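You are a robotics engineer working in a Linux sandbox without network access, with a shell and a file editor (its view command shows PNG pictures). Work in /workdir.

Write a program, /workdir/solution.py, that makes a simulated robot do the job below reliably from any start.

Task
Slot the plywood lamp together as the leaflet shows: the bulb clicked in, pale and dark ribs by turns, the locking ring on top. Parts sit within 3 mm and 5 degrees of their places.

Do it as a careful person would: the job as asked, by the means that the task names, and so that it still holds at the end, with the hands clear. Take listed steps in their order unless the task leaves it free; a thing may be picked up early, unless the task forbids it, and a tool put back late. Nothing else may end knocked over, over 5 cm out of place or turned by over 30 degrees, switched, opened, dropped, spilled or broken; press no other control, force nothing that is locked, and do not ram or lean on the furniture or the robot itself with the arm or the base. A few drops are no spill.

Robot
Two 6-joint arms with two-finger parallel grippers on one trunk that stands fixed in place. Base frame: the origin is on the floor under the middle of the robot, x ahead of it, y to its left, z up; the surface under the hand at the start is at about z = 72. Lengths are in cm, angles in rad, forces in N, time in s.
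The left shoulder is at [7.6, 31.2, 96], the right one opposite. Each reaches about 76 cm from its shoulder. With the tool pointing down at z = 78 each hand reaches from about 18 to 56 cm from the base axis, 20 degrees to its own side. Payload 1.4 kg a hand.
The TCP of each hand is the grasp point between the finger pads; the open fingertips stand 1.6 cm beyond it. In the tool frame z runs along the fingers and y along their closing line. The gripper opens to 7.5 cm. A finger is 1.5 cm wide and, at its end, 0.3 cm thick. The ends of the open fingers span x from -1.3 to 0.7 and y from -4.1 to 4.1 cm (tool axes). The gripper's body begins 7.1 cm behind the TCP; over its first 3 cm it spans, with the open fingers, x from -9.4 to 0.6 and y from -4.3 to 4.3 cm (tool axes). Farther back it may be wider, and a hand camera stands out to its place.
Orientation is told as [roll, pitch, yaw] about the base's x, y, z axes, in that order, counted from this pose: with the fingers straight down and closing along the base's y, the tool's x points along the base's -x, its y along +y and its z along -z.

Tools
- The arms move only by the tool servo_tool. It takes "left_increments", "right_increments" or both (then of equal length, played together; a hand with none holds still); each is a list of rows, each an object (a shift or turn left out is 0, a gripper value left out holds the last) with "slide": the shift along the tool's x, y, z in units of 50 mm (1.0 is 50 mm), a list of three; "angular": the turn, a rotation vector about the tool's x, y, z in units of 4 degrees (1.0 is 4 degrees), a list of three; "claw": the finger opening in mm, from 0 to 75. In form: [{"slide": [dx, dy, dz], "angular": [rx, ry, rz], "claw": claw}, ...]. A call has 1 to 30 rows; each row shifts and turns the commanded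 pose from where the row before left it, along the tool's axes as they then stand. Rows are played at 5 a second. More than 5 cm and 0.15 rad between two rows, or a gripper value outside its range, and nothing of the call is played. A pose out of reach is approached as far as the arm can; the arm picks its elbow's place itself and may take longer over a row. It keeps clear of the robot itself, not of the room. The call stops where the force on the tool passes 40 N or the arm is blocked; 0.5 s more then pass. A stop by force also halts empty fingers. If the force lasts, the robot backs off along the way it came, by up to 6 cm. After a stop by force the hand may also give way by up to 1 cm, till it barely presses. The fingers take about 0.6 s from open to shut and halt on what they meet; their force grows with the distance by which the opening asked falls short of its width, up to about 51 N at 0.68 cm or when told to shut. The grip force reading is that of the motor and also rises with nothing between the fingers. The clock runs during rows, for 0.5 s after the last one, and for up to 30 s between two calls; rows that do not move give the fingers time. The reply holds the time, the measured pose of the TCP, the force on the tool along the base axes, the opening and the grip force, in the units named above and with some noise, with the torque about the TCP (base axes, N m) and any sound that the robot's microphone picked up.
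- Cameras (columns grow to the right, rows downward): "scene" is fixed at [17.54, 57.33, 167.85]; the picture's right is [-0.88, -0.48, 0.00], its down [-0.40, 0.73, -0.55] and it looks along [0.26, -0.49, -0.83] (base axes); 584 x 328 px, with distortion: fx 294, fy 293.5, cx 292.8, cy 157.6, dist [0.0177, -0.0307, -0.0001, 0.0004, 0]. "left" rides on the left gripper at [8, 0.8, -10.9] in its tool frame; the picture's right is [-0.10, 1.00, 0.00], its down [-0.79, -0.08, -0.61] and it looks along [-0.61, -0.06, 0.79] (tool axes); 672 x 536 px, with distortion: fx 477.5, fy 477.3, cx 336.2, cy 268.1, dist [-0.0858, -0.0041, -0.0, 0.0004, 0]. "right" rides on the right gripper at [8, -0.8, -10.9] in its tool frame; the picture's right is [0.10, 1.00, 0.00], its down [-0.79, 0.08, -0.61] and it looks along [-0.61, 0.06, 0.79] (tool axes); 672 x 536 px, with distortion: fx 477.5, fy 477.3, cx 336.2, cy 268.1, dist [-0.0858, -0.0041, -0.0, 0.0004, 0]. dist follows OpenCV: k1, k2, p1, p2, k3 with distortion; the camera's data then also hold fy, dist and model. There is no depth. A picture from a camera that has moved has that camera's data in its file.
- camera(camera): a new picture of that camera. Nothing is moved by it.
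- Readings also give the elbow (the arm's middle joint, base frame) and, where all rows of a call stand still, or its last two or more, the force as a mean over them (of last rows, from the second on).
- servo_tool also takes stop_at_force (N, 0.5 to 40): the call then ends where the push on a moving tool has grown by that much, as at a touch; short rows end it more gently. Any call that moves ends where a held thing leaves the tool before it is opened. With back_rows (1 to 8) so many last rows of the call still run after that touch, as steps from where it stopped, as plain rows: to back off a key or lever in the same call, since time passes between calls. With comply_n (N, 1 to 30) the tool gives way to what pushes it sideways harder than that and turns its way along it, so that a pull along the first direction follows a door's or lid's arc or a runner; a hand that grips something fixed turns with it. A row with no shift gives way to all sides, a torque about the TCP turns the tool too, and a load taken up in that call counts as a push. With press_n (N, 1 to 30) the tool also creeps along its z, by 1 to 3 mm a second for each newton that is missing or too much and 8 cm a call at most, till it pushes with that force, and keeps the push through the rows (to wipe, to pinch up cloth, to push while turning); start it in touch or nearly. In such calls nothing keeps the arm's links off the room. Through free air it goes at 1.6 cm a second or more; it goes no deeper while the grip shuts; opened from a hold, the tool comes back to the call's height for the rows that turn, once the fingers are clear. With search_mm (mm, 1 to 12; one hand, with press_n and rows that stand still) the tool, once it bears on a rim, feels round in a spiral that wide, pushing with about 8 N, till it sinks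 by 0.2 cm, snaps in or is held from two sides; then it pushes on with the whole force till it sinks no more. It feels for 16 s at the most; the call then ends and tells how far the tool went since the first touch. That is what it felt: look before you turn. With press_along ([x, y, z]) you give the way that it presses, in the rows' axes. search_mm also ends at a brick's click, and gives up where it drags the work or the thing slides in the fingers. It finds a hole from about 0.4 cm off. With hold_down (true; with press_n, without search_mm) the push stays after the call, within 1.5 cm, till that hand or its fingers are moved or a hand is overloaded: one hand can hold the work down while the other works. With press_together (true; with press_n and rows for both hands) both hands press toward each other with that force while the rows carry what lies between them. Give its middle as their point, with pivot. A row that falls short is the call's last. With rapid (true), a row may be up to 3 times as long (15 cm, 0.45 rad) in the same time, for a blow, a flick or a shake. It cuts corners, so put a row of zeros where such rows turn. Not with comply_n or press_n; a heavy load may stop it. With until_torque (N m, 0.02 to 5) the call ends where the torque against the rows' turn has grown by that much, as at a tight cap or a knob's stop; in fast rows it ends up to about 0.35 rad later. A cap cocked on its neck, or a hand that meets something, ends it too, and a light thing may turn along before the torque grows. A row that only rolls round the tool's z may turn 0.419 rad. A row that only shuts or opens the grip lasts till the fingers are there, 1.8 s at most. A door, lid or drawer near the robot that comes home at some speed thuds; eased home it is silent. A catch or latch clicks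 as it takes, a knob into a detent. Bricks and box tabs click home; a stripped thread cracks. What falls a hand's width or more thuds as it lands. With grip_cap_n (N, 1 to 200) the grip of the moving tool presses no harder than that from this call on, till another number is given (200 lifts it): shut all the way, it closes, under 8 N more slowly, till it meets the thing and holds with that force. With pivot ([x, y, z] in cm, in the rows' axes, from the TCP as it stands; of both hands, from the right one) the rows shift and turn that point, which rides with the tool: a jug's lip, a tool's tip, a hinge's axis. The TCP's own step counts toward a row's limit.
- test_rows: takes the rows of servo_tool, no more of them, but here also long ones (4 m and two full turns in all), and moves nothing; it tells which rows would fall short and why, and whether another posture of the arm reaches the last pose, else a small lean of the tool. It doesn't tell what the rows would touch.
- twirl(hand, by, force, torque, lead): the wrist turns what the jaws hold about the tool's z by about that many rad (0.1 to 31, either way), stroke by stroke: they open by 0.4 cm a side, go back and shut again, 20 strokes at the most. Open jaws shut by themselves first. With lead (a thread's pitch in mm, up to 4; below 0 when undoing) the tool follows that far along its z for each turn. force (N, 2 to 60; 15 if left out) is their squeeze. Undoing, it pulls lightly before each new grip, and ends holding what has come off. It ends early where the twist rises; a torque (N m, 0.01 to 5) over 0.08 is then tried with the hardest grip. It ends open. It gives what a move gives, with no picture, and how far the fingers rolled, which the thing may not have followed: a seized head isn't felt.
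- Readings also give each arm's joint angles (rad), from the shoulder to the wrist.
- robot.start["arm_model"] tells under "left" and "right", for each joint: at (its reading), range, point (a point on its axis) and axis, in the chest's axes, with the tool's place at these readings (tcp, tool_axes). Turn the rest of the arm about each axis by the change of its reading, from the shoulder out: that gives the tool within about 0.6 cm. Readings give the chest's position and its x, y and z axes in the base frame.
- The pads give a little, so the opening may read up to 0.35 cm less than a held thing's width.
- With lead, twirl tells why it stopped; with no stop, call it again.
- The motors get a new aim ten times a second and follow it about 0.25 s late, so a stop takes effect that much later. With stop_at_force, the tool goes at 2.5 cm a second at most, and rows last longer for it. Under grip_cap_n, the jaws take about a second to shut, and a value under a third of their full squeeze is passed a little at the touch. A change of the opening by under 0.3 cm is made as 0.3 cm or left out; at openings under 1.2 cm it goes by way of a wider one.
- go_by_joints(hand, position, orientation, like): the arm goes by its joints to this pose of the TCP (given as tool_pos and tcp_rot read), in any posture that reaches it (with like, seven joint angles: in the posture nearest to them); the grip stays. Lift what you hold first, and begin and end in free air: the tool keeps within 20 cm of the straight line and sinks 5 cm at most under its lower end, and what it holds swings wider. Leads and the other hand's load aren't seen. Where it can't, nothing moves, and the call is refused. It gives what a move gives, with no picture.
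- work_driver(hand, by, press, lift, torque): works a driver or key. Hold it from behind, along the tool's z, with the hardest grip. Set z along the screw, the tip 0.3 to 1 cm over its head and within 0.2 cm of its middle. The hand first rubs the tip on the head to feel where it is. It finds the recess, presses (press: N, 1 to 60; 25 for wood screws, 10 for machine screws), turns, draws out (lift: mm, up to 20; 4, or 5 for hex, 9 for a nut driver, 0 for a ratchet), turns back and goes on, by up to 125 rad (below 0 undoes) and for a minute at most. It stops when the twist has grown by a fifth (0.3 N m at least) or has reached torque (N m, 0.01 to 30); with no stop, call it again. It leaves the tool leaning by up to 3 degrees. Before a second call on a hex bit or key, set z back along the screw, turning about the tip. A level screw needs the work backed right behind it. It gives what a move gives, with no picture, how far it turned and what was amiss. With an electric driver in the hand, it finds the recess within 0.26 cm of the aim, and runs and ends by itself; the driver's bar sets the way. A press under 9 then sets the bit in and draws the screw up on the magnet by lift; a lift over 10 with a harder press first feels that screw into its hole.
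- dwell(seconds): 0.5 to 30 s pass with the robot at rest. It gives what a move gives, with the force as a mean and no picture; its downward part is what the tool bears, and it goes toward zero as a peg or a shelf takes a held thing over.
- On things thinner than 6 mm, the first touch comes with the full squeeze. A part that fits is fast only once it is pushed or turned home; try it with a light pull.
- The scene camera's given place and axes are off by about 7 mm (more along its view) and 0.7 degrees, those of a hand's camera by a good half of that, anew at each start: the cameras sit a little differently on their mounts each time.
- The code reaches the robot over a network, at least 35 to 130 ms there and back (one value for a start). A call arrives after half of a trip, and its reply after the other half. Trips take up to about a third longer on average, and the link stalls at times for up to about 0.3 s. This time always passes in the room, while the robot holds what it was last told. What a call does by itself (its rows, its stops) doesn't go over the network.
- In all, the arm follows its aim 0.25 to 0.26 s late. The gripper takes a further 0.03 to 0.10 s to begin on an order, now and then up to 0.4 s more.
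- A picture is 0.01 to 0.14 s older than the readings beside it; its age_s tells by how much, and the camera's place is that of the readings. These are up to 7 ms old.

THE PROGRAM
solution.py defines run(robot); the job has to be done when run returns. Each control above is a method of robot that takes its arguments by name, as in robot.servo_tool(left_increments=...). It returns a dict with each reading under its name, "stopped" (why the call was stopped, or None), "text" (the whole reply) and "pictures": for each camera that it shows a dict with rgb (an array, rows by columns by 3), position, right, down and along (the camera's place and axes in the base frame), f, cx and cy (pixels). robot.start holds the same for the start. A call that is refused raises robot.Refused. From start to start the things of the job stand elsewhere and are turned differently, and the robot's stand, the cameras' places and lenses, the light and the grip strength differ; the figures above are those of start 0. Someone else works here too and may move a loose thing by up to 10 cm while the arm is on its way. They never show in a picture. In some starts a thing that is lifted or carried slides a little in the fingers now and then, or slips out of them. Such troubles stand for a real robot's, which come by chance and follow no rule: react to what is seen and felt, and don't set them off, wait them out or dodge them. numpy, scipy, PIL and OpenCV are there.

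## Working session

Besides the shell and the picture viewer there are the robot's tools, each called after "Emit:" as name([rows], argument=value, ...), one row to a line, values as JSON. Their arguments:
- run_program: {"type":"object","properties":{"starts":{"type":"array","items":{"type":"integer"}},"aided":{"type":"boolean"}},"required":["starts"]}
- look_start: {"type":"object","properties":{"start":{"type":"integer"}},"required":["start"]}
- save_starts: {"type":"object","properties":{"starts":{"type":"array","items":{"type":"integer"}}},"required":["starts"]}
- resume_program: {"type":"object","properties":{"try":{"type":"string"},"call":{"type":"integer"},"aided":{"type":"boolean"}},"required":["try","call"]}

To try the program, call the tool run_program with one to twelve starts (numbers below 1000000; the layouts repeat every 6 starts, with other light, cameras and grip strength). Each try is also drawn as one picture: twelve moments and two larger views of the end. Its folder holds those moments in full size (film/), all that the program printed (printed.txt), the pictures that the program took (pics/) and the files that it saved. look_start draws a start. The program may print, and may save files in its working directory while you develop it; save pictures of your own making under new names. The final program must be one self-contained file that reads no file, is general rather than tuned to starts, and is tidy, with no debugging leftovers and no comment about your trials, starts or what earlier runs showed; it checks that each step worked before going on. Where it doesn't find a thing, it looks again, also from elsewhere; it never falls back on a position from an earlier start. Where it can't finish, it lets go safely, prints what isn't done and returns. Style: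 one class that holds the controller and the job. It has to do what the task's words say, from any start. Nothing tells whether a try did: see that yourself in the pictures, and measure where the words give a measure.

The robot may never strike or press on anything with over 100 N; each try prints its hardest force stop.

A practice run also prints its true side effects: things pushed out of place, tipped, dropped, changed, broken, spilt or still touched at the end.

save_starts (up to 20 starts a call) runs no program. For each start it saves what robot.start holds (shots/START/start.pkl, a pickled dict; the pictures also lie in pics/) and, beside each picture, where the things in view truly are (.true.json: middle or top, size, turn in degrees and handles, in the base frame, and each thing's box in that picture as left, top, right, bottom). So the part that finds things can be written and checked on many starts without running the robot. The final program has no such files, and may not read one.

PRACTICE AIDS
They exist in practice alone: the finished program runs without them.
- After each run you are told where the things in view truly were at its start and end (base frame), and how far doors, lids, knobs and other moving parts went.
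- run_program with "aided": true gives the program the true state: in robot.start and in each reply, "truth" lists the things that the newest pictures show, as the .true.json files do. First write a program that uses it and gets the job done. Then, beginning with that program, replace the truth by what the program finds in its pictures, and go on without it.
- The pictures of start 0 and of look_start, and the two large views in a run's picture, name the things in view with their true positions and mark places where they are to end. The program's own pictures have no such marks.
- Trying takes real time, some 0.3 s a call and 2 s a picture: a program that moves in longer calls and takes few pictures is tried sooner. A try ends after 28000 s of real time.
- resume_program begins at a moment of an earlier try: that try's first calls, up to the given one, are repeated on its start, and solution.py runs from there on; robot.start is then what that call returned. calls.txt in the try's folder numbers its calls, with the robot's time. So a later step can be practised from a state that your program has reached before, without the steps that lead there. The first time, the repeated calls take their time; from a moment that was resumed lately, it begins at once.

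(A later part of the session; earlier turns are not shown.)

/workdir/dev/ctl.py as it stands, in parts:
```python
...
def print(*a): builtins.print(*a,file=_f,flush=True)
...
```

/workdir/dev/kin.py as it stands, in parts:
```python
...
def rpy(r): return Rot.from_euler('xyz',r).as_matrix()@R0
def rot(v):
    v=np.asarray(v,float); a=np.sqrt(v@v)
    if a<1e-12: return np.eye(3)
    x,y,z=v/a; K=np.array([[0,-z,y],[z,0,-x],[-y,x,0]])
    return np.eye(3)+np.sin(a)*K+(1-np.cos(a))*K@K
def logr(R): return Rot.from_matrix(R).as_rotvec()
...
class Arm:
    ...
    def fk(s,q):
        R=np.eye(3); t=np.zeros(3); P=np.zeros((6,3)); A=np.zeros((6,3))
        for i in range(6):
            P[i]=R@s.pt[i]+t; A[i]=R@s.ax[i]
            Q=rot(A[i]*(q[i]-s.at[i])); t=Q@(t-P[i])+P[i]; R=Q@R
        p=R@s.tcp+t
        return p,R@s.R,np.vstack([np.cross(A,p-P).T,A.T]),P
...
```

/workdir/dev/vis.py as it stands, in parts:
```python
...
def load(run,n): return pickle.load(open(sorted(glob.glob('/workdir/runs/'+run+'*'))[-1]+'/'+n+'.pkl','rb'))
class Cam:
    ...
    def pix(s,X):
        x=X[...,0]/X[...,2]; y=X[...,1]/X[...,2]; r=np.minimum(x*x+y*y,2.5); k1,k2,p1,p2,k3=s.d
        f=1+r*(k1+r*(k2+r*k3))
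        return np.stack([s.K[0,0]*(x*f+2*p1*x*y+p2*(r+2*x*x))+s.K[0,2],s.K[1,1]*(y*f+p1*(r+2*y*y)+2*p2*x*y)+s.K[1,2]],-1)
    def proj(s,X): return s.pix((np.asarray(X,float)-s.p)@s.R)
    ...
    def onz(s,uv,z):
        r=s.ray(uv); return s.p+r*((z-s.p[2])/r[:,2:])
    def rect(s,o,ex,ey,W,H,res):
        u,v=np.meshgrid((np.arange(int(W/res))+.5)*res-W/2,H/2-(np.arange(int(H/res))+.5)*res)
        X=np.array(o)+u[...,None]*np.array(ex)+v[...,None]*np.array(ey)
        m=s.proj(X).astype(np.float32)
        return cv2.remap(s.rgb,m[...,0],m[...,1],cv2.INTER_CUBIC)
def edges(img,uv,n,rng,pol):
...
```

```bash
cd /workdir; cat >> dev/vis.py <<'E'
def footmodel(r0=5.39,r1=8.41,w=.42,rr=2.52):
    P=[];N=[]
    for k in range(12):
        a=k*np.pi/6; e=np.array([np.cos(a),np.sin(a),0]); t=np.array([-e[1],e[0],0])
        for f in np.linspace(.12,.88,7):
            for sg in(-1,1): P.append(e*(r0+f*(r1-r0))+sg*w/2*t); N.append(sg*t)
        P+= [e*r0,e*r1]; N+=[-e,e]
    for a in np.arange(0,6.28,.1):
        e=np.array([np.cos(a),np.sin(a),0]); P+=[e*rr,e*9.5]; N+=[e,-e]
    return np.array(P),np.array(N)
def footfit(c,ctr,yaw):
    "returns foot pose in camera frame; ctr,yaw: rough truth"
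    im=c.rect(ctr,[1,0,0],[0,1,0],30,30,.05)
    g=im.astype(float); wood=((g[...,0]-g[...,2])>20)&(g[...,0]>110)
    nl,lab,st,ce=cv2.connectedComponentsWithStats((~wood).astype(np.uint8))
    pts=np.array([[ce[i,0]*.05-15+ctr[0],15-ce[i,1]*.05+ctr[1],74.4] for i in range(nl) if 250<st[i,4]<1200])
    sol=least_squares(lambda x:np.hypot(pts[:,0]-x[0],pts[:,1]-x[1])-6.9,ctr[:2],loss='cauchy',f_scale=.5).x
    ok=np.abs(np.hypot(pts[:,0]-sol[0],pts[:,1]-sol[1])-6.9)<.8; pts=pts[ok]
    ang=np.arctan2(pts[:,1]-sol[1],pts[:,0]-sol[0])-yaw; a0=np.angle(np.exp(12j*ang).sum())/12
    k=np.round((ang-a0)/(np.pi/6))
    obj=np.c_[6.9*np.cos(k*np.pi/6),6.9*np.sin(k*np.pi/6),0*k]
    _,rv,tv=cv2.solvePnP(obj,c.proj(pts),c.K,c.d,flags=cv2.SOLVEPNP_SQPNP)
    x=np.r_[rv.ravel(),tv.ravel()]; P,N=footmodel()
    f=lambda x,P:c.pix(P@rot(x[:3]).T+x[3:6])
    for rng in(6,4,3,2,2):
        uv=f(x,P); T=np.cross(N,[0,0,1]); t=f(x,P+.01*T)-uv; nn=np.c_[t[:,1],-t[:,0]]; nn/=np.linalg.norm(nn,axis=1)[:,None]
        nn*=np.sign(((f(x,P+.01*N)-uv)*nn).sum(1))[:,None]
        d,b=edges(c.g,uv,nn,rng,1); ok=(b>25)&(uv>3).all(1)&(uv<[668,532]).all(1)
        tgt=uv+d[:,None]*nn
        r=least_squares(lambda x:((f(x,P)-tgt)*nn).sum(1)[ok],x,loss='cauchy',f_scale=.4); x=r.x
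    return rot(x[:3]),x[3:],np.median(np.abs(r.fun)),ok.sum()
E
cat > /tmp/cal.py <<'E'
import sys; sys.path.insert(0,'/workdir/dev')
from vis import *
import os
for run in ('005_start0','005_start1','005_start9'):
  st=load(run,'start')
  for h in('left','right'):
    arm=Arm(st,h); D=[]
    for k in range(12):
        if not os.path.exists(f'/workdir/runs/{run}/{h[0]}{k:02d}.pkl'): continue
        p=load(run,f'{h[0]}{k:02d}'); c=Cam(p); th=[t for t in p['truth'] if t['name']=='lamp foot'][0]
        ctr=np.array(th['centre'])+[0,0,1.2]; yaw=np.radians(th['yaw'])
        try: R,t,res,n=footfit(c,ctr,yaw)
        except Exception as e: print('fail',k); continue
        if res>.25: print('bad',k,res); continue
        Rc=rot([0,0,yaw])@R.T; pc=ctr-Rc@t
        q=np.array(p['last'][h+'_joint angles'])[J]
        pt=np.array(p['last'][h+'_tool_pos']); Rt=rpy(p['last'][h+'_tcp_rot'])
        D.append((q,pc,Rc,Rt.T@(c.p-pt),Rt.T@c.R,pt,Rt))
        if run[-1]=='0': print(h,k,q,pc-c.p,np.degrees(logr(Rc@c.R.T)),Rt.T@(c.p-pt),arm.fk(q)[0]-pt)
    def resid(x,mode):
        out=[]
        for q,pc,Rc,mp,mR,pt,Rt in D:
            a0,B0,Jm,P=arm.fk(q); dq=x[:6].copy()
            if mode>=1:
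                ax=Jm[3:].T; tq=lambda i,pts:sum(m*np.cross(pp-P[i],[0,0,-1])@ax[i] for pp,m in pts)
                hand=(0.75*P[5]+.25*a0,1.0); 
                dq[1]+=x[13]*tq(1,[hand,(P[3],.8),(P[2],1)])/100; dq[2]+=x[14]*tq(2,[hand,(P[3],.8)])/50; dq[3]+=x[15]*tq(3,[hand])/10; dq[4]+=x[16]*tq(4,[hand])/10
            a,B,_,_=arm.fk(q+dq); a=a+pt-a0; B=B@B0.T@Rt
            Z=rot([0,0,x[12]]); cp=a+B@(mp+x[6:9]); cR=B@rot(x[9:12])@mR
            out.append(np.r_[(Z@(pc-ctr)+ctr-cp)/.1,np.degrees(logr(Z@Rc@cR.T))/.2])
        return np.r_[np.ravel(out),x[:6]/.04,x[6:9]/.3,x[9:12]/.006,x[12]/.005,x[13:]/.03]
    for mode in(0,1):
        r=least_squares(resid,np.zeros(17),args=(mode,)); e=r.fun[:6*len(D)].reshape(-1,6)*[.1,.1,.1,.2,.2,.2]
        print(run,h,len(D),'dq',np.degrees(r.x[:6]),'mount',r.x[6:9],np.degrees(r.x[9:13]),'g',np.degrees(r.x[13:]),'rms',e.std(0))
E
python3 /tmp/cal.py
```

```text
left 1 [0.76 0.36 1.66 0.77 1.59 0.06] [0.34 0.11 0.48] [ 5.52 -1.25 -3.02] [  8.04   0.87 -10.81] [-0.02 -0.02 -0.03]
left 2 [0.76 0.37 1.98 0.18 1.6  0.05] [0.23 0.28 0.24] [ 5.99 -1.51 -1.85] [  8.02   0.88 -10.83] [ 0.03  0.02 -0.04]
left 3 [0.88 0.56 1.63 0.54 1.9  0.63] [ 0.15  0.26 -0.02] [ 6.07 -0.94 -2.62] [  8.01   0.8  -10.81] [-0.06 -0.02 -0.07]
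left 4 [0.8  0.93 0.82 1.29 1.72 0.96] [-0.12  0.07 -0.24] [ 4.97 -0.56 -4.12] [  8.11   0.81 -10.89] [ 0.    0.03 -0.07]
left 5 [ 0.71  0.85  0.98  1.16  1.49 -0.5 ] [ 0.41 -0.44  0.79] [ 5.2  -1.26 -4.04] [  8.05   0.84 -10.87] [-0.06 -0.01 -0.01]
left 6 [ 0.58  0.55  1.75  0.37  1.18 -0.63] [ 0.33 -0.    0.5 ] [ 5.41 -2.01 -2.42] [  8.06   0.87 -10.79] [ 0.03 -0.   -0.07]
bad 8 0.7356438790203712
left 9 [0.76 0.37 1.98 0.18 1.6  0.05] [0.27 0.25 0.19] [ 6.01 -1.42 -1.75] [  8.08   0.9  -10.85] [-0.04 -0.04 -0.03]
005_start0 left 7 dq [ 0.98  1.77 -1.81  2.17  3.91 -3.42] mount [-0.22 -0.34 -0.43] [-0.11  0.66  0.18  0.08] g [0. 0. 0. 0.] rms [0.05 0.15 0.15 0.07 0.07 0.09]
005_start0 left 7 dq [ 0.99  2.97 -1.41  2.14  3.89 -3.41] mount [-0.25 -0.33 -0.49] [-0.14  0.56  0.17  0.08] g [-1.21 -0.47 -0.04  0.27] rms [0.06 0.15 0.07 0.11 0.08 0.09]
right 0 [ 0.59  0.68  1.1   1.36  1.57 -0.11] [ 0.21  0.23 -0.05] [-1.45  0.15  0.03] [  7.95  -0.83 -11.03] [ 0.   -0.05 -0.07]
right 1 [ 0.55  0.17  1.9   0.73  1.52 -0.14] [0.06 0.16 0.02] [-1.67  0.54  0.12] [  7.98  -0.79 -11.02] [0.03 0.   0.01]
right 2 [ 0.55  0.17  2.22  0.14  1.49 -0.13] [0.02 0.01 0.08] [-1.65  0.6   0.02] [  8.04  -0.91 -10.97] [ 0.   -0.03 -0.05]
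right 3 [0.71 0.32 1.99 0.36 1.83 0.47] [ 0.27 -0.12 -0.08] [-1.56  0.41  0.09] [  8.02  -0.75 -11.  ] [ 0.   -0.01 -0.  ]
right 4 [0.65 0.61 1.38 1.03 1.71 0.81] [ 0.28  0.07 -0.23] [-1.48  0.24  0.36] [  7.97  -0.74 -11.02] [ 0.01 -0.01 -0.02]
right 5 [ 0.54  0.6   1.4   1.    1.47 -0.67] [-0.03  0.23  0.1 ] [-1.92  0.37  0.2 ] [  8.02  -0.76 -11.  ] [-0.02 -0.03  0.01]
right 6 [ 0.38  0.42  1.92  0.41  1.1  -0.83] [-0.14  0.06  0.13] [-1.69  0.74  0.08] [  8.01  -0.79 -10.98] [ 0.01 -0.   -0.  ]
right 7 [ 0.6   0.91  1.13  1.01  1.56 -0.11] [0.27 0.08 0.01] [-1.69  0.54  0.02] [  7.96  -0.8  -11.02] [-0.04 -0.01 -0.02]
right 8 [ 0.56  0.38  2.18 -0.1   1.49 -0.11] [ 0.02 -0.05  0.04] [-1.7   0.81  0.01] [  8.02  -0.78 -10.98] [-0.03 -0.01 -0.03]
right 9 [ 0.54  0.18  2.23  0.12  1.48 -0.12] [0.08 0.04 0.01] [-1.57  0.48  0.04] [  8.03  -0.77 -11.12] [-0.02 -0.   -0.02]
right 10 [ 0.57  0.73  1.16  1.21  1.48 -1.17] [-0.05  0.04  0.11] [-1.83 -0.   -0.03] [  7.94  -0.83 -11.02] [-0.   -0.02 -0.05]
right 11 [ 0.59  0.7   1.07  1.37  1.57 -0.12] [ 0.24  0.27 -0.08] [-1.41  0.18  0.14] [  8.02  -0.82 -11.07] [-0.03 -0.01 -0.01]
005_start0 right 12 dq [ 0.06  0.58 -0.22  0.55  1.21 -0.15] mount [-0.27  0.15 -0.06] [-0.17  0.35 -0.04 -0.12] g [0. 0. 0. 0.] rms [0.06 0.08 0.05 0.12 0.17 0.24]
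005_start0 right 12 dq [ 0.05  0.7  -0.46  0.56  1.24 -0.22] mount [-0.25  0.16  0.  ] [-0.22  0.35 -0.04 -0.06] g [-0.18  0.12  0.41 -0.64] rms [0.05 0.07 0.04 0.1  0.13 0.24]
005_start1 left 12 dq [ 0.03 -1.55  2.02 -2.73 -2.07 -3.73] mount [ 0.01 -0.35 -0.12] [-0.05 -0.11  0.18 -0.43] g [0. 0. 0. 0.] rms [0.09 0.09 0.21 0.14 0.1  0.13]
005_start1 left 12 dq [ 0.04 -3.61  1.83 -2.38 -2.04 -3.7 ] mount [ 0.1  -0.35  0.17] [-0.04 -0.15  0.18 -0.4 ] g [ 2.03 -0.15  1.09  1.29] rms [0.09 0.1  0.06 0.12 0.11 0.12]
bad 2 1.0350564879300783
bad 3 0.8234486272012663
bad 8 0.6208681857150299
bad 9 0.9925565337656526
005_start1 right 8 dq [-1.22  3.77 -4.26  6.34  0.23 -6.69] mount [-0.46  0.22  0.02] [-0.12  0.07 -0.2  -0.85] g [0. 0. 0. 0.] rms [0.11 0.1  0.29 0.1  0.25 0.18]
005_start1 right 8 dq [-1.24  6.14 -2.61  6.25  0.26 -6.95] mount [-0.47  0.22 -0.06] [-0.13  0.06 -0.21 -0.6 ] g [-2.47 -1.83 -0.23 -1.48] rms [0.09 0.11 0.14 0.2  0.27 0.18]
bad 8 0.5917187161724731
005_start9 left 11 dq [ 1.32 -1.79  2.1  -3.2   0.81 -0.81] mount [-0.14  0.23 -0.07] [-0.22 -0.22 -0.04 -0.44] g [0. 0. 0. 0.] rms [0.08 0.09 0.26 0.12 0.12 0.15]
005_start9 left 11 dq [ 1.33 -4.37  1.29 -2.78  0.84 -0.82] mount [-0.04  0.23  0.28] [-0.21 -0.23 -0.04 -0.46] g [2.53 0.47 1.34 1.23] rms [0.08 0.1  0.07 0.12 0.11 0.16]
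005_start9 right 12 dq [ 1.   -0.16  0.29 -1.35  1.31 -4.65] mount [ 0.35  0.02 -0.34] [ 0.01 -0.1  -0.12  1.05] g [0. 0. 0. 0.] rms [0.07 0.06 0.05 0.15 0.09 0.19]
005_start9 right 12 dq [ 1.01 -0.81 -0.04 -1.19  1.32 -4.64] mount [ 0.39  0.02 -0.22] [ 0.01 -0.12 -0.12  1.04] g [0.75 0.18 0.53 0.28] rms [0.07 0.06 0.03 0.11 0.1  0.19]
```

```bash
cd /workdir
cat > /tmp/a.py <<'E'
import sys; sys.path.insert(0,'/workdir/dev')
from vis import *
def crop(im,x0,y0,w,h,s,gam=.6):
    c=cv2.resize(im[y0:y0+h,x0:x0+w],None,fx=s,fy=s,interpolation=cv2.INTER_CUBIC); c=(255*(c/255.)**gam).astype(np.uint8)[...,::-1].copy()
    for x in range((x0+19)//20*20,x0+w,20): cv2.putText(c,str(x),(int((x-x0+.5)*s)-10,10),0,.35,(0,0,255),1); cv2.line(c,(int((x-x0+.5)*s),12),(int((x-x0+.5)*s),20),(0,0,255))
    for y in range((y0+19)//20*20,y0+h,20): cv2.putText(c,str(y),(0,int((y-y0+.5)*s)+4),0,.35,(0,0,255),1); cv2.line(c,(24,int((y-y0+.5)*s)),(32,int((y-y0+.5)*s)),(0,0,255))
    return c
a=crop(load('003','Lf75')['rgb'],160,190,110,130,4); b=crop(load('003','Lf75')['rgb'],440,190,110,130,4); d=crop(load('003','Lf15')['rgb'],280,190,130,130,4)
c=Cam(load('004','side1')); R,t,res,n=footfit(c,np.array([43.8,-4.6,74.4]),np.radians(-92)); c.R=rot([0,0,np.radians(-92)])@R.T; c.p=np.array([43.8,-4.6,74.4])-c.R@t
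o=np.array([np.cos(np.radians(167)),np.sin(np.radians(167)),0])
e=c.rect([52.7,16.7,84],o,[0,0,1],16,26,.05); e=(255*(e/255.)**.6).astype(np.uint8)[...,::-1]
cv2.imwrite('v/a.png',np.hstack([a,b,d,e]))
E
python3 /tmp/a.py
```

```text
(no output)
```

View /workdir/v/a.png

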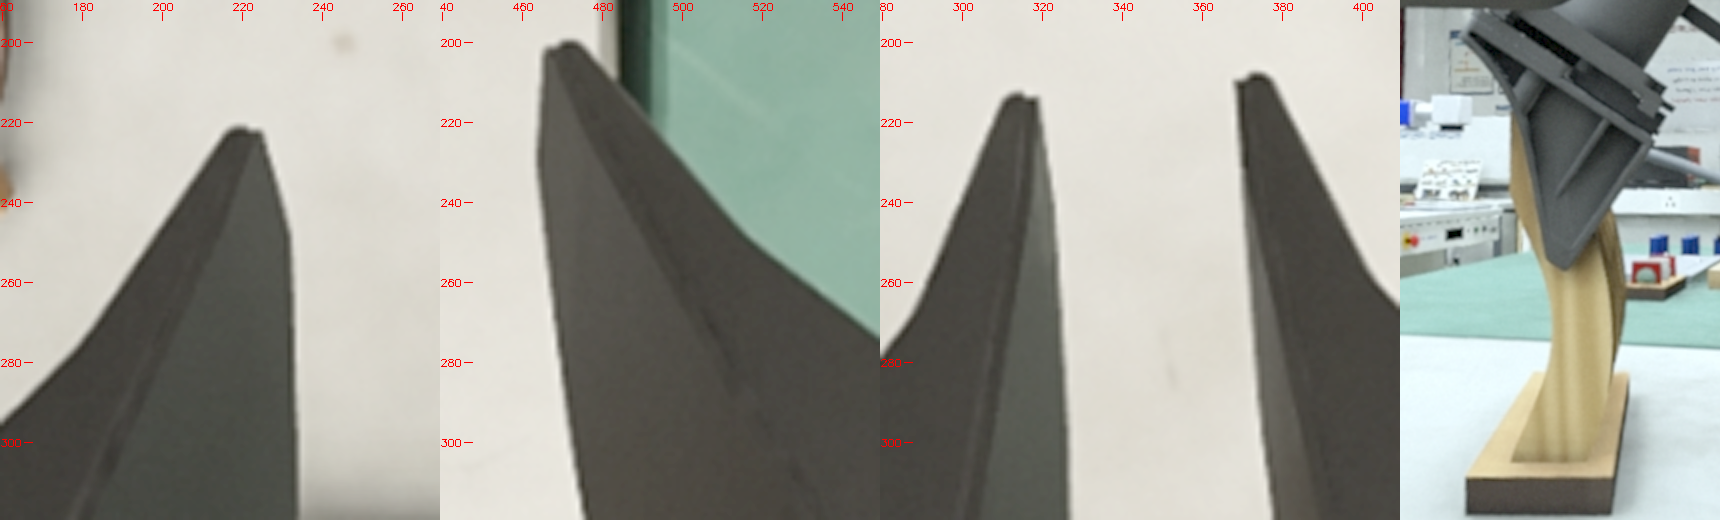

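```bash
cd /workdir
cat >> dev/vis.py <<'E'
def fixcam(p,ctr=None,yaw=None):
    c=Cam(p); th=[t for t in p['truth'] if t['name']=='lamp foot'][0]
    ctr=np.array(th['centre'])+[0,0,1.2]; yaw=np.radians(th['yaw'])
    R,t,res,n=footfit(c,ctr,yaw); c.R=rot([0,0,yaw])@R.T; c.p=ctr-c.R@t
    return c
def gridrect(c,o,ex,ey,W,H,res,gam=.7):
    e=c.rect(o,ex,ey,W,H,res); e=(255*(e/255.)**gam).astype(np.uint8)[...,::-1].copy()
    for x in range(-int(W/2),int(W/2)+1):
        u=int((x+W/2)/res)
        for y in range(-int(H/2),int(H/2)+1):
            v=int((H/2-y)/res); cv2.circle(e,(u,v),1,(255,0,0) if x%5 or y%5 else (0,0,255),-1)
        if x%2==0: cv2.putText(e,str(x),(u-5,10),0,.35,(0,0,255),1)
    for y in range(-int(H/2),int(H/2)+1):
        if y%2==0: cv2.putText(e,str(y),(0,int((H/2-y)/res)+4),0,.35,(0,0,255),1)
    return e
E
cat > /tmp/a.py <<'E'
import sys; sys.path.insert(0,'/workdir/dev')
from vis import *
o=np.array([np.cos(np.radians(167)),np.sin(np.radians(167)),0]); t=np.array([-o[1],o[0],0])
c=fixcam(load('004','side0')); a=gridrect(c,np.array([52.7,16.7,82])+.2*t,o,[0,0,1],10,24,.025)
c=fixcam(load('004','side1')); b=gridrect(c,np.array([52.7,16.7,82])+.2*t,o,[0,0,1],14,24,.025)
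c=fixcam(load('005_start0','l02')); d=gridrect(c,np.array([51.6,-22.2,82]),[-.99,-.139,0],[0,0,1],10,24,.025)
cv2.imwrite('v/a.png',np.hstack([a,b,d]))
E
python3 /tmp/a.py
```

```text
(no output)
```

View /workdir/v/a.png

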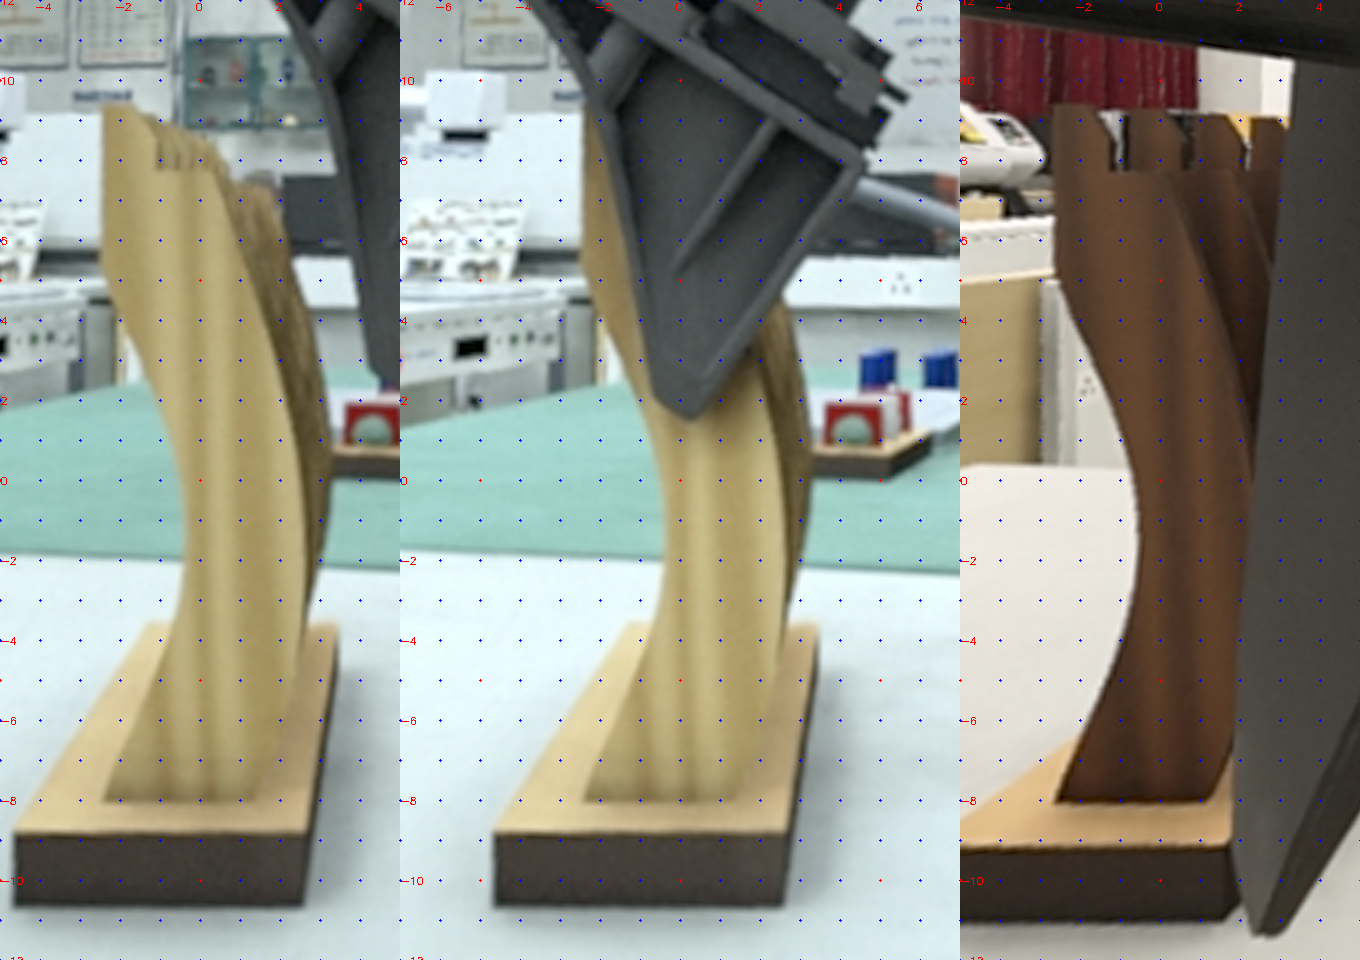

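```bash
cd /workdir
cat > /tmp/fing.py <<'E'
import sys; sys.path.insert(0,'/workdir/dev')
from vis import *
S=[]
def mount(p,pt,rt):
    c=Cam(p); Rt=rpy(rt); return Rt.T@(c.p-np.array(pt)),Rt.T@c.R
for i in range(18):
    s=pickle.load(open(f'shots/{i}/start.pkl','rb'))
    for h in('left','right'):
        m=mount(s['pictures'][h],s[h+'_tool_pos'],s[h+'_tcp_rot']); S.append([m,[(Cam(s['pictures'][h]),7.5)]])
        if i<3: print(i,h,m[0],np.degrees(logr(m[1])),s['pictures'][h]['f'],s['pictures'][h]['cx'],s['pictures'][h]['dist'])
for w in(55,35,15): S[0][1].append((Cam(load('003','Lf%d'%w)),w/10))
c,(mp,mR)=S[0][1][0][0],S[0][0]
def pr(c,m,e,X): return c.pix((X-m[0]-e[:3])@(rot(e[3:])@m[1]))
pairs={'tipin':((225,222.5),(465.5,202)),'tipout':((215,222),(475,200)),'knee':((180,276),(517,249)),'brk':((231.5,246),(464,230)),'far':((232,445),(490,424)),'out':((51,405),(642,347))}
V={}
for k,(a,b) in pairs.items():
    r=least_squares(lambda x:np.r_[pr(c,(mp,mR),np.r_[0,-.33,0,0,0,0],x*[1,-1,1]-[0,3.75,0])-a,pr(c,(mp,mR),np.r_[0,-.33,0,0,0,0],x+[0,3.75,0])-b],[0,0,0]); V[k]=r.x; print(k,r.x,r.fun)
segs=np.array([[V['tipin'],V['tipout']],[V['tipout'],V['knee']],[V['knee'],V['knee']+.6*(V['out']-V['knee'])],[V['brk'],V['tipin']],[V['brk']+.7*(V['far']-V['brk']),V['brk']]])
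fr=[np.array([.4,.5,.6,.7])]+[np.linspace(.12,.88,10)]*4
def pts(segs,w):
    P=np.vstack([a+f[:,None]*(b-a) for (a,b),f in zip(segs,fr)]); T=np.vstack([np.tile(b-a,(len(f),1)) for (a,b),f in zip(segs,fr)])
    P=P+[0,w/2,0]; return np.vstack([P,P*[1,-1,1]]),np.vstack([T,-T*[1,-1,1]])
E=np.zeros((len(S),6)); seg0=segs.copy()
for it,rng in enumerate((20,14,8,5,3,3)):
    M=[]
    for k,(m,vs) in enumerate(S):
        for c,w in vs:
            P,T=pts(segs,w); uv=pr(c,m,E[k],P); t=pr(c,m,E[k],P+.01*T)-uv; n=np.c_[t[:,1],-t[:,0]]; n/=np.linalg.norm(n,axis=1)[:,None]
            d,b=edges(np.minimum(c.g,130),uv,n,rng,1); M.append((k,c,w,uv+d[:,None]*n,n,b>10))
    def res1(k,e,sg): return np.concatenate([((pr(c,S[k][0],e,pts(sg,w)[0])-u)*n).sum(1)*ok for kk,c,w,u,n,ok in M if kk==k])
    if it<3:
        for k in range(len(S)): E[k]=least_squares(lambda e:np.r_[res1(k,e,segs),e[:3]/.25*.5,e[3:]/.005*.5],E[k],loss='cauchy',f_scale=max(1,rng/5)).x
    else:
        from scipy.sparse import lil_matrix
        def f(x):
            sg=x[:30].reshape(5,2,3); e=x[30:].reshape(-1,6)
            return np.concatenate([np.r_[res1(k,e[k],sg),e[k,:3]/.25*.5,e[k,3:]/.005*.5] for k in range(len(S))]+[(sg-seg0).ravel()*1,e.mean(0)[:3]*20])
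        ns=[len(res1(k,E[k],segs))+6 for k in range(len(S))]; sp=lil_matrix((sum(ns)+33,30+6*len(S))); sp[:,:30]=1; o=0
        x=np.r_[segs.ravel(),E.ravel()]
        for _ in range(3):
            r=f(x); Jm=np.stack([(f(x+1e-5*np.eye(len(x))[i])-r)/1e-5 for i in range(len(x))],1) if _==0 else Jm
            w=1/(1+(r/.7)**2); w[-33:]=1; x=x-np.linalg.solve(Jm.T@(w[:,None]*Jm),Jm.T@(w*r))
        segs=x[:30].reshape(5,2,3); E=x[30:].reshape(-1,6)
    print(it,np.median(np.abs(np.concatenate([res1(k,E[k],segs) for k in range(len(S))]))))
print(np.round(segs,3).tolist()); print(E.std(0)[:3],np.degrees(E.std(0)[3:]))
for k in(0,1,2,3,18,19): print(k,E[k,:3],np.degrees(E[k,3:]),np.median(np.abs(res1(k,E[k],segs))))
print([round(np.median(np.abs(res1(k,E[k],segs))),2) for k in range(36)])
E
time python3 /tmp/fing.py | sed 's/np.float64//g'
```

```text
0 left [  8.06   0.85 -10.85] [-28.38 -31.39  91.8 ] 477.5 336.2 [-0.09 -0.   -0.    0.    0.  ]
0 right [  8.02  -0.8  -11.03] [-30.52 -27.77  81.11] 477.5 336.2 [-0.09 -0.   -0.    0.    0.  ]
1 left [  8.03   0.83 -10.85] [-28.5  -31.22  91.76] 477.5 336.2 [-0.09 -0.   -0.    0.    0.  ]
1 right [  7.99  -0.82 -11.02] [-30.57 -27.69  81.05] 477.5 336.2 [-0.09 -0.   -0.    0.    0.  ]
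2 left [  8.02   0.85 -10.85] [-28.47 -31.37  91.62] 477.5 336.2 [-0.09 -0.   -0.    0.    0.  ]
2 right [  7.97  -0.84 -11.  ] [-30.59 -27.77  81.02] 477.5 336.2 [-0.09 -0.   -0.    0.    0.  ]
tipin [ 0.57 -0.07  1.63] [-0.01 -0.13  0.01  0.12]
tipout [0.79 0.14 1.35] [-0.   -0.03  0.    0.03]
knee [ 0.39  0.81 -0.68] [-0.03 -0.33  0.02  0.32]
brk [-0.36 -0.07  1.59] [ 0.12  1.44 -0.11 -1.4 ]
far [-3.75 -0.1  -3.26] [-0.12 -3.1   0.23  3.  ]
out [ 2.93  0.44 -6.67] [ -0.34 -10.65   0.93   9.81]
0 0.6153383949620848
1 0.6476376171777793
2 0.5746916787329338
3 0.15609465890498136
4 0.13359107291513012
5 0.13912503168422866
[[[0.892, -0.686, 1.529], [0.077, 1.264, 1.527]], [[0.559, 0.335, 1.354], [0.574, 0.693, -0.721]], [[0.614, 0.59, -0.753], [0.635, 1.851, -3.825]], [[-0.36, 0.021, 1.692], [0.569, 0.031, 1.706]], [[-3.286, 0.094, -1.394], [-0.553, -0.006, 1.7]]]
[0.42 0.26 0.41] [0.19 0.31 0.18]
0 [-0.04 -0.35 -0.35] [-0.16  0.71  0.01] 0.1429146960611173
1 [-0.27  0.22  0.21] [-0.15  0.55 -0.  ] 0.1338875066227318
2 [-0.14 -0.27 -0.15] [0.17 0.   0.08] 0.1826345726221011
3 [-0.34  0.39  0.53] [ 0.16  0.28 -0.07] 0.07810749862036308
18 [-0.33  0.3  -0.16] [-0.32 -0.24  0.13] 0.15998655476394294
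19 [ 0.37 -0.1  -0.16] [-0.15 -0.15 -0.12] 0.13014231475387522
[(0.14), (0.13), (0.18), (0.08), (0.15), (0.1), (0.11), (0.17), (0.13), (0.15), (0.13), (0.1), (0.16), (0.13), (0.18), (0.09), (0.12), (0.16), (0.16), (0.13), (0.17), (0.12), (0.19), (0.12), (0.17), (0.12), (0.13), (0.13), (0.18), (0.13), (0.13), (0.14), (0.15), (0.11), (0.14), (0.2)]
real	0m7.138s
user	0m6.007s
sys	0m0.399s
```

```bash
cd /workdir
cat > /tmp/a.py <<'E'
import sys; sys.path.insert(0,'/workdir/dev')
from vis import *
ims=[]
c=fixcam(load('005_start0','r04')); ims.append(gridrect(c,[36.1,-30,73.4],[1,0,0],[0,1,0],18,18,.035))
c=fixcam(load('005_start0','l00' )if 0 else load('005_start0','l04')); ims.append(gridrect(c,[34.5,20.8,73.6],[1,0,0],[0,1,0],18,18,.035))
c=fixcam(load('004','wh3')); d=np.array([35.6,-37.4,0])-c.p; d[2]=0; d/=np.linalg.norm(d); ims.append(gridrect(c,[35.6,-37.4,74],[d[1],-d[0],0],[0,0,1],18,18,.035))
c=fixcam(load('003','bulb1')); b=c.onz([[671-250,535-395]],72)[0]; print(b); d=b-c.p; d[2]=0; d/=np.linalg.norm(d);
im2=[gridrect(c,b+[0,0,2],[d[1],-d[0],0],[0,0,1],9,9,.0175)]
c=fixcam(load('004','side0')); o=np.array([np.cos(np.radians(167)),np.sin(np.radians(167)),0]); t=np.array([-o[1],o[0],0]); im2.append(gridrect(c,[52.7,16.7,74],o,t,18,18,.035))
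c=fixcam(load('005_start0','r04')); im2.append(gridrect(c,[62.9,-6.5,88],[1,0,0],[0,1,0],9,9,.0175))
cv2.imwrite('v/a.png',np.vstack([np.hstack(ims),np.hstack(im2)]))
E
python3 /tmp/a.py
```

```text
[ 30.84 -11.73  72.  ]
```

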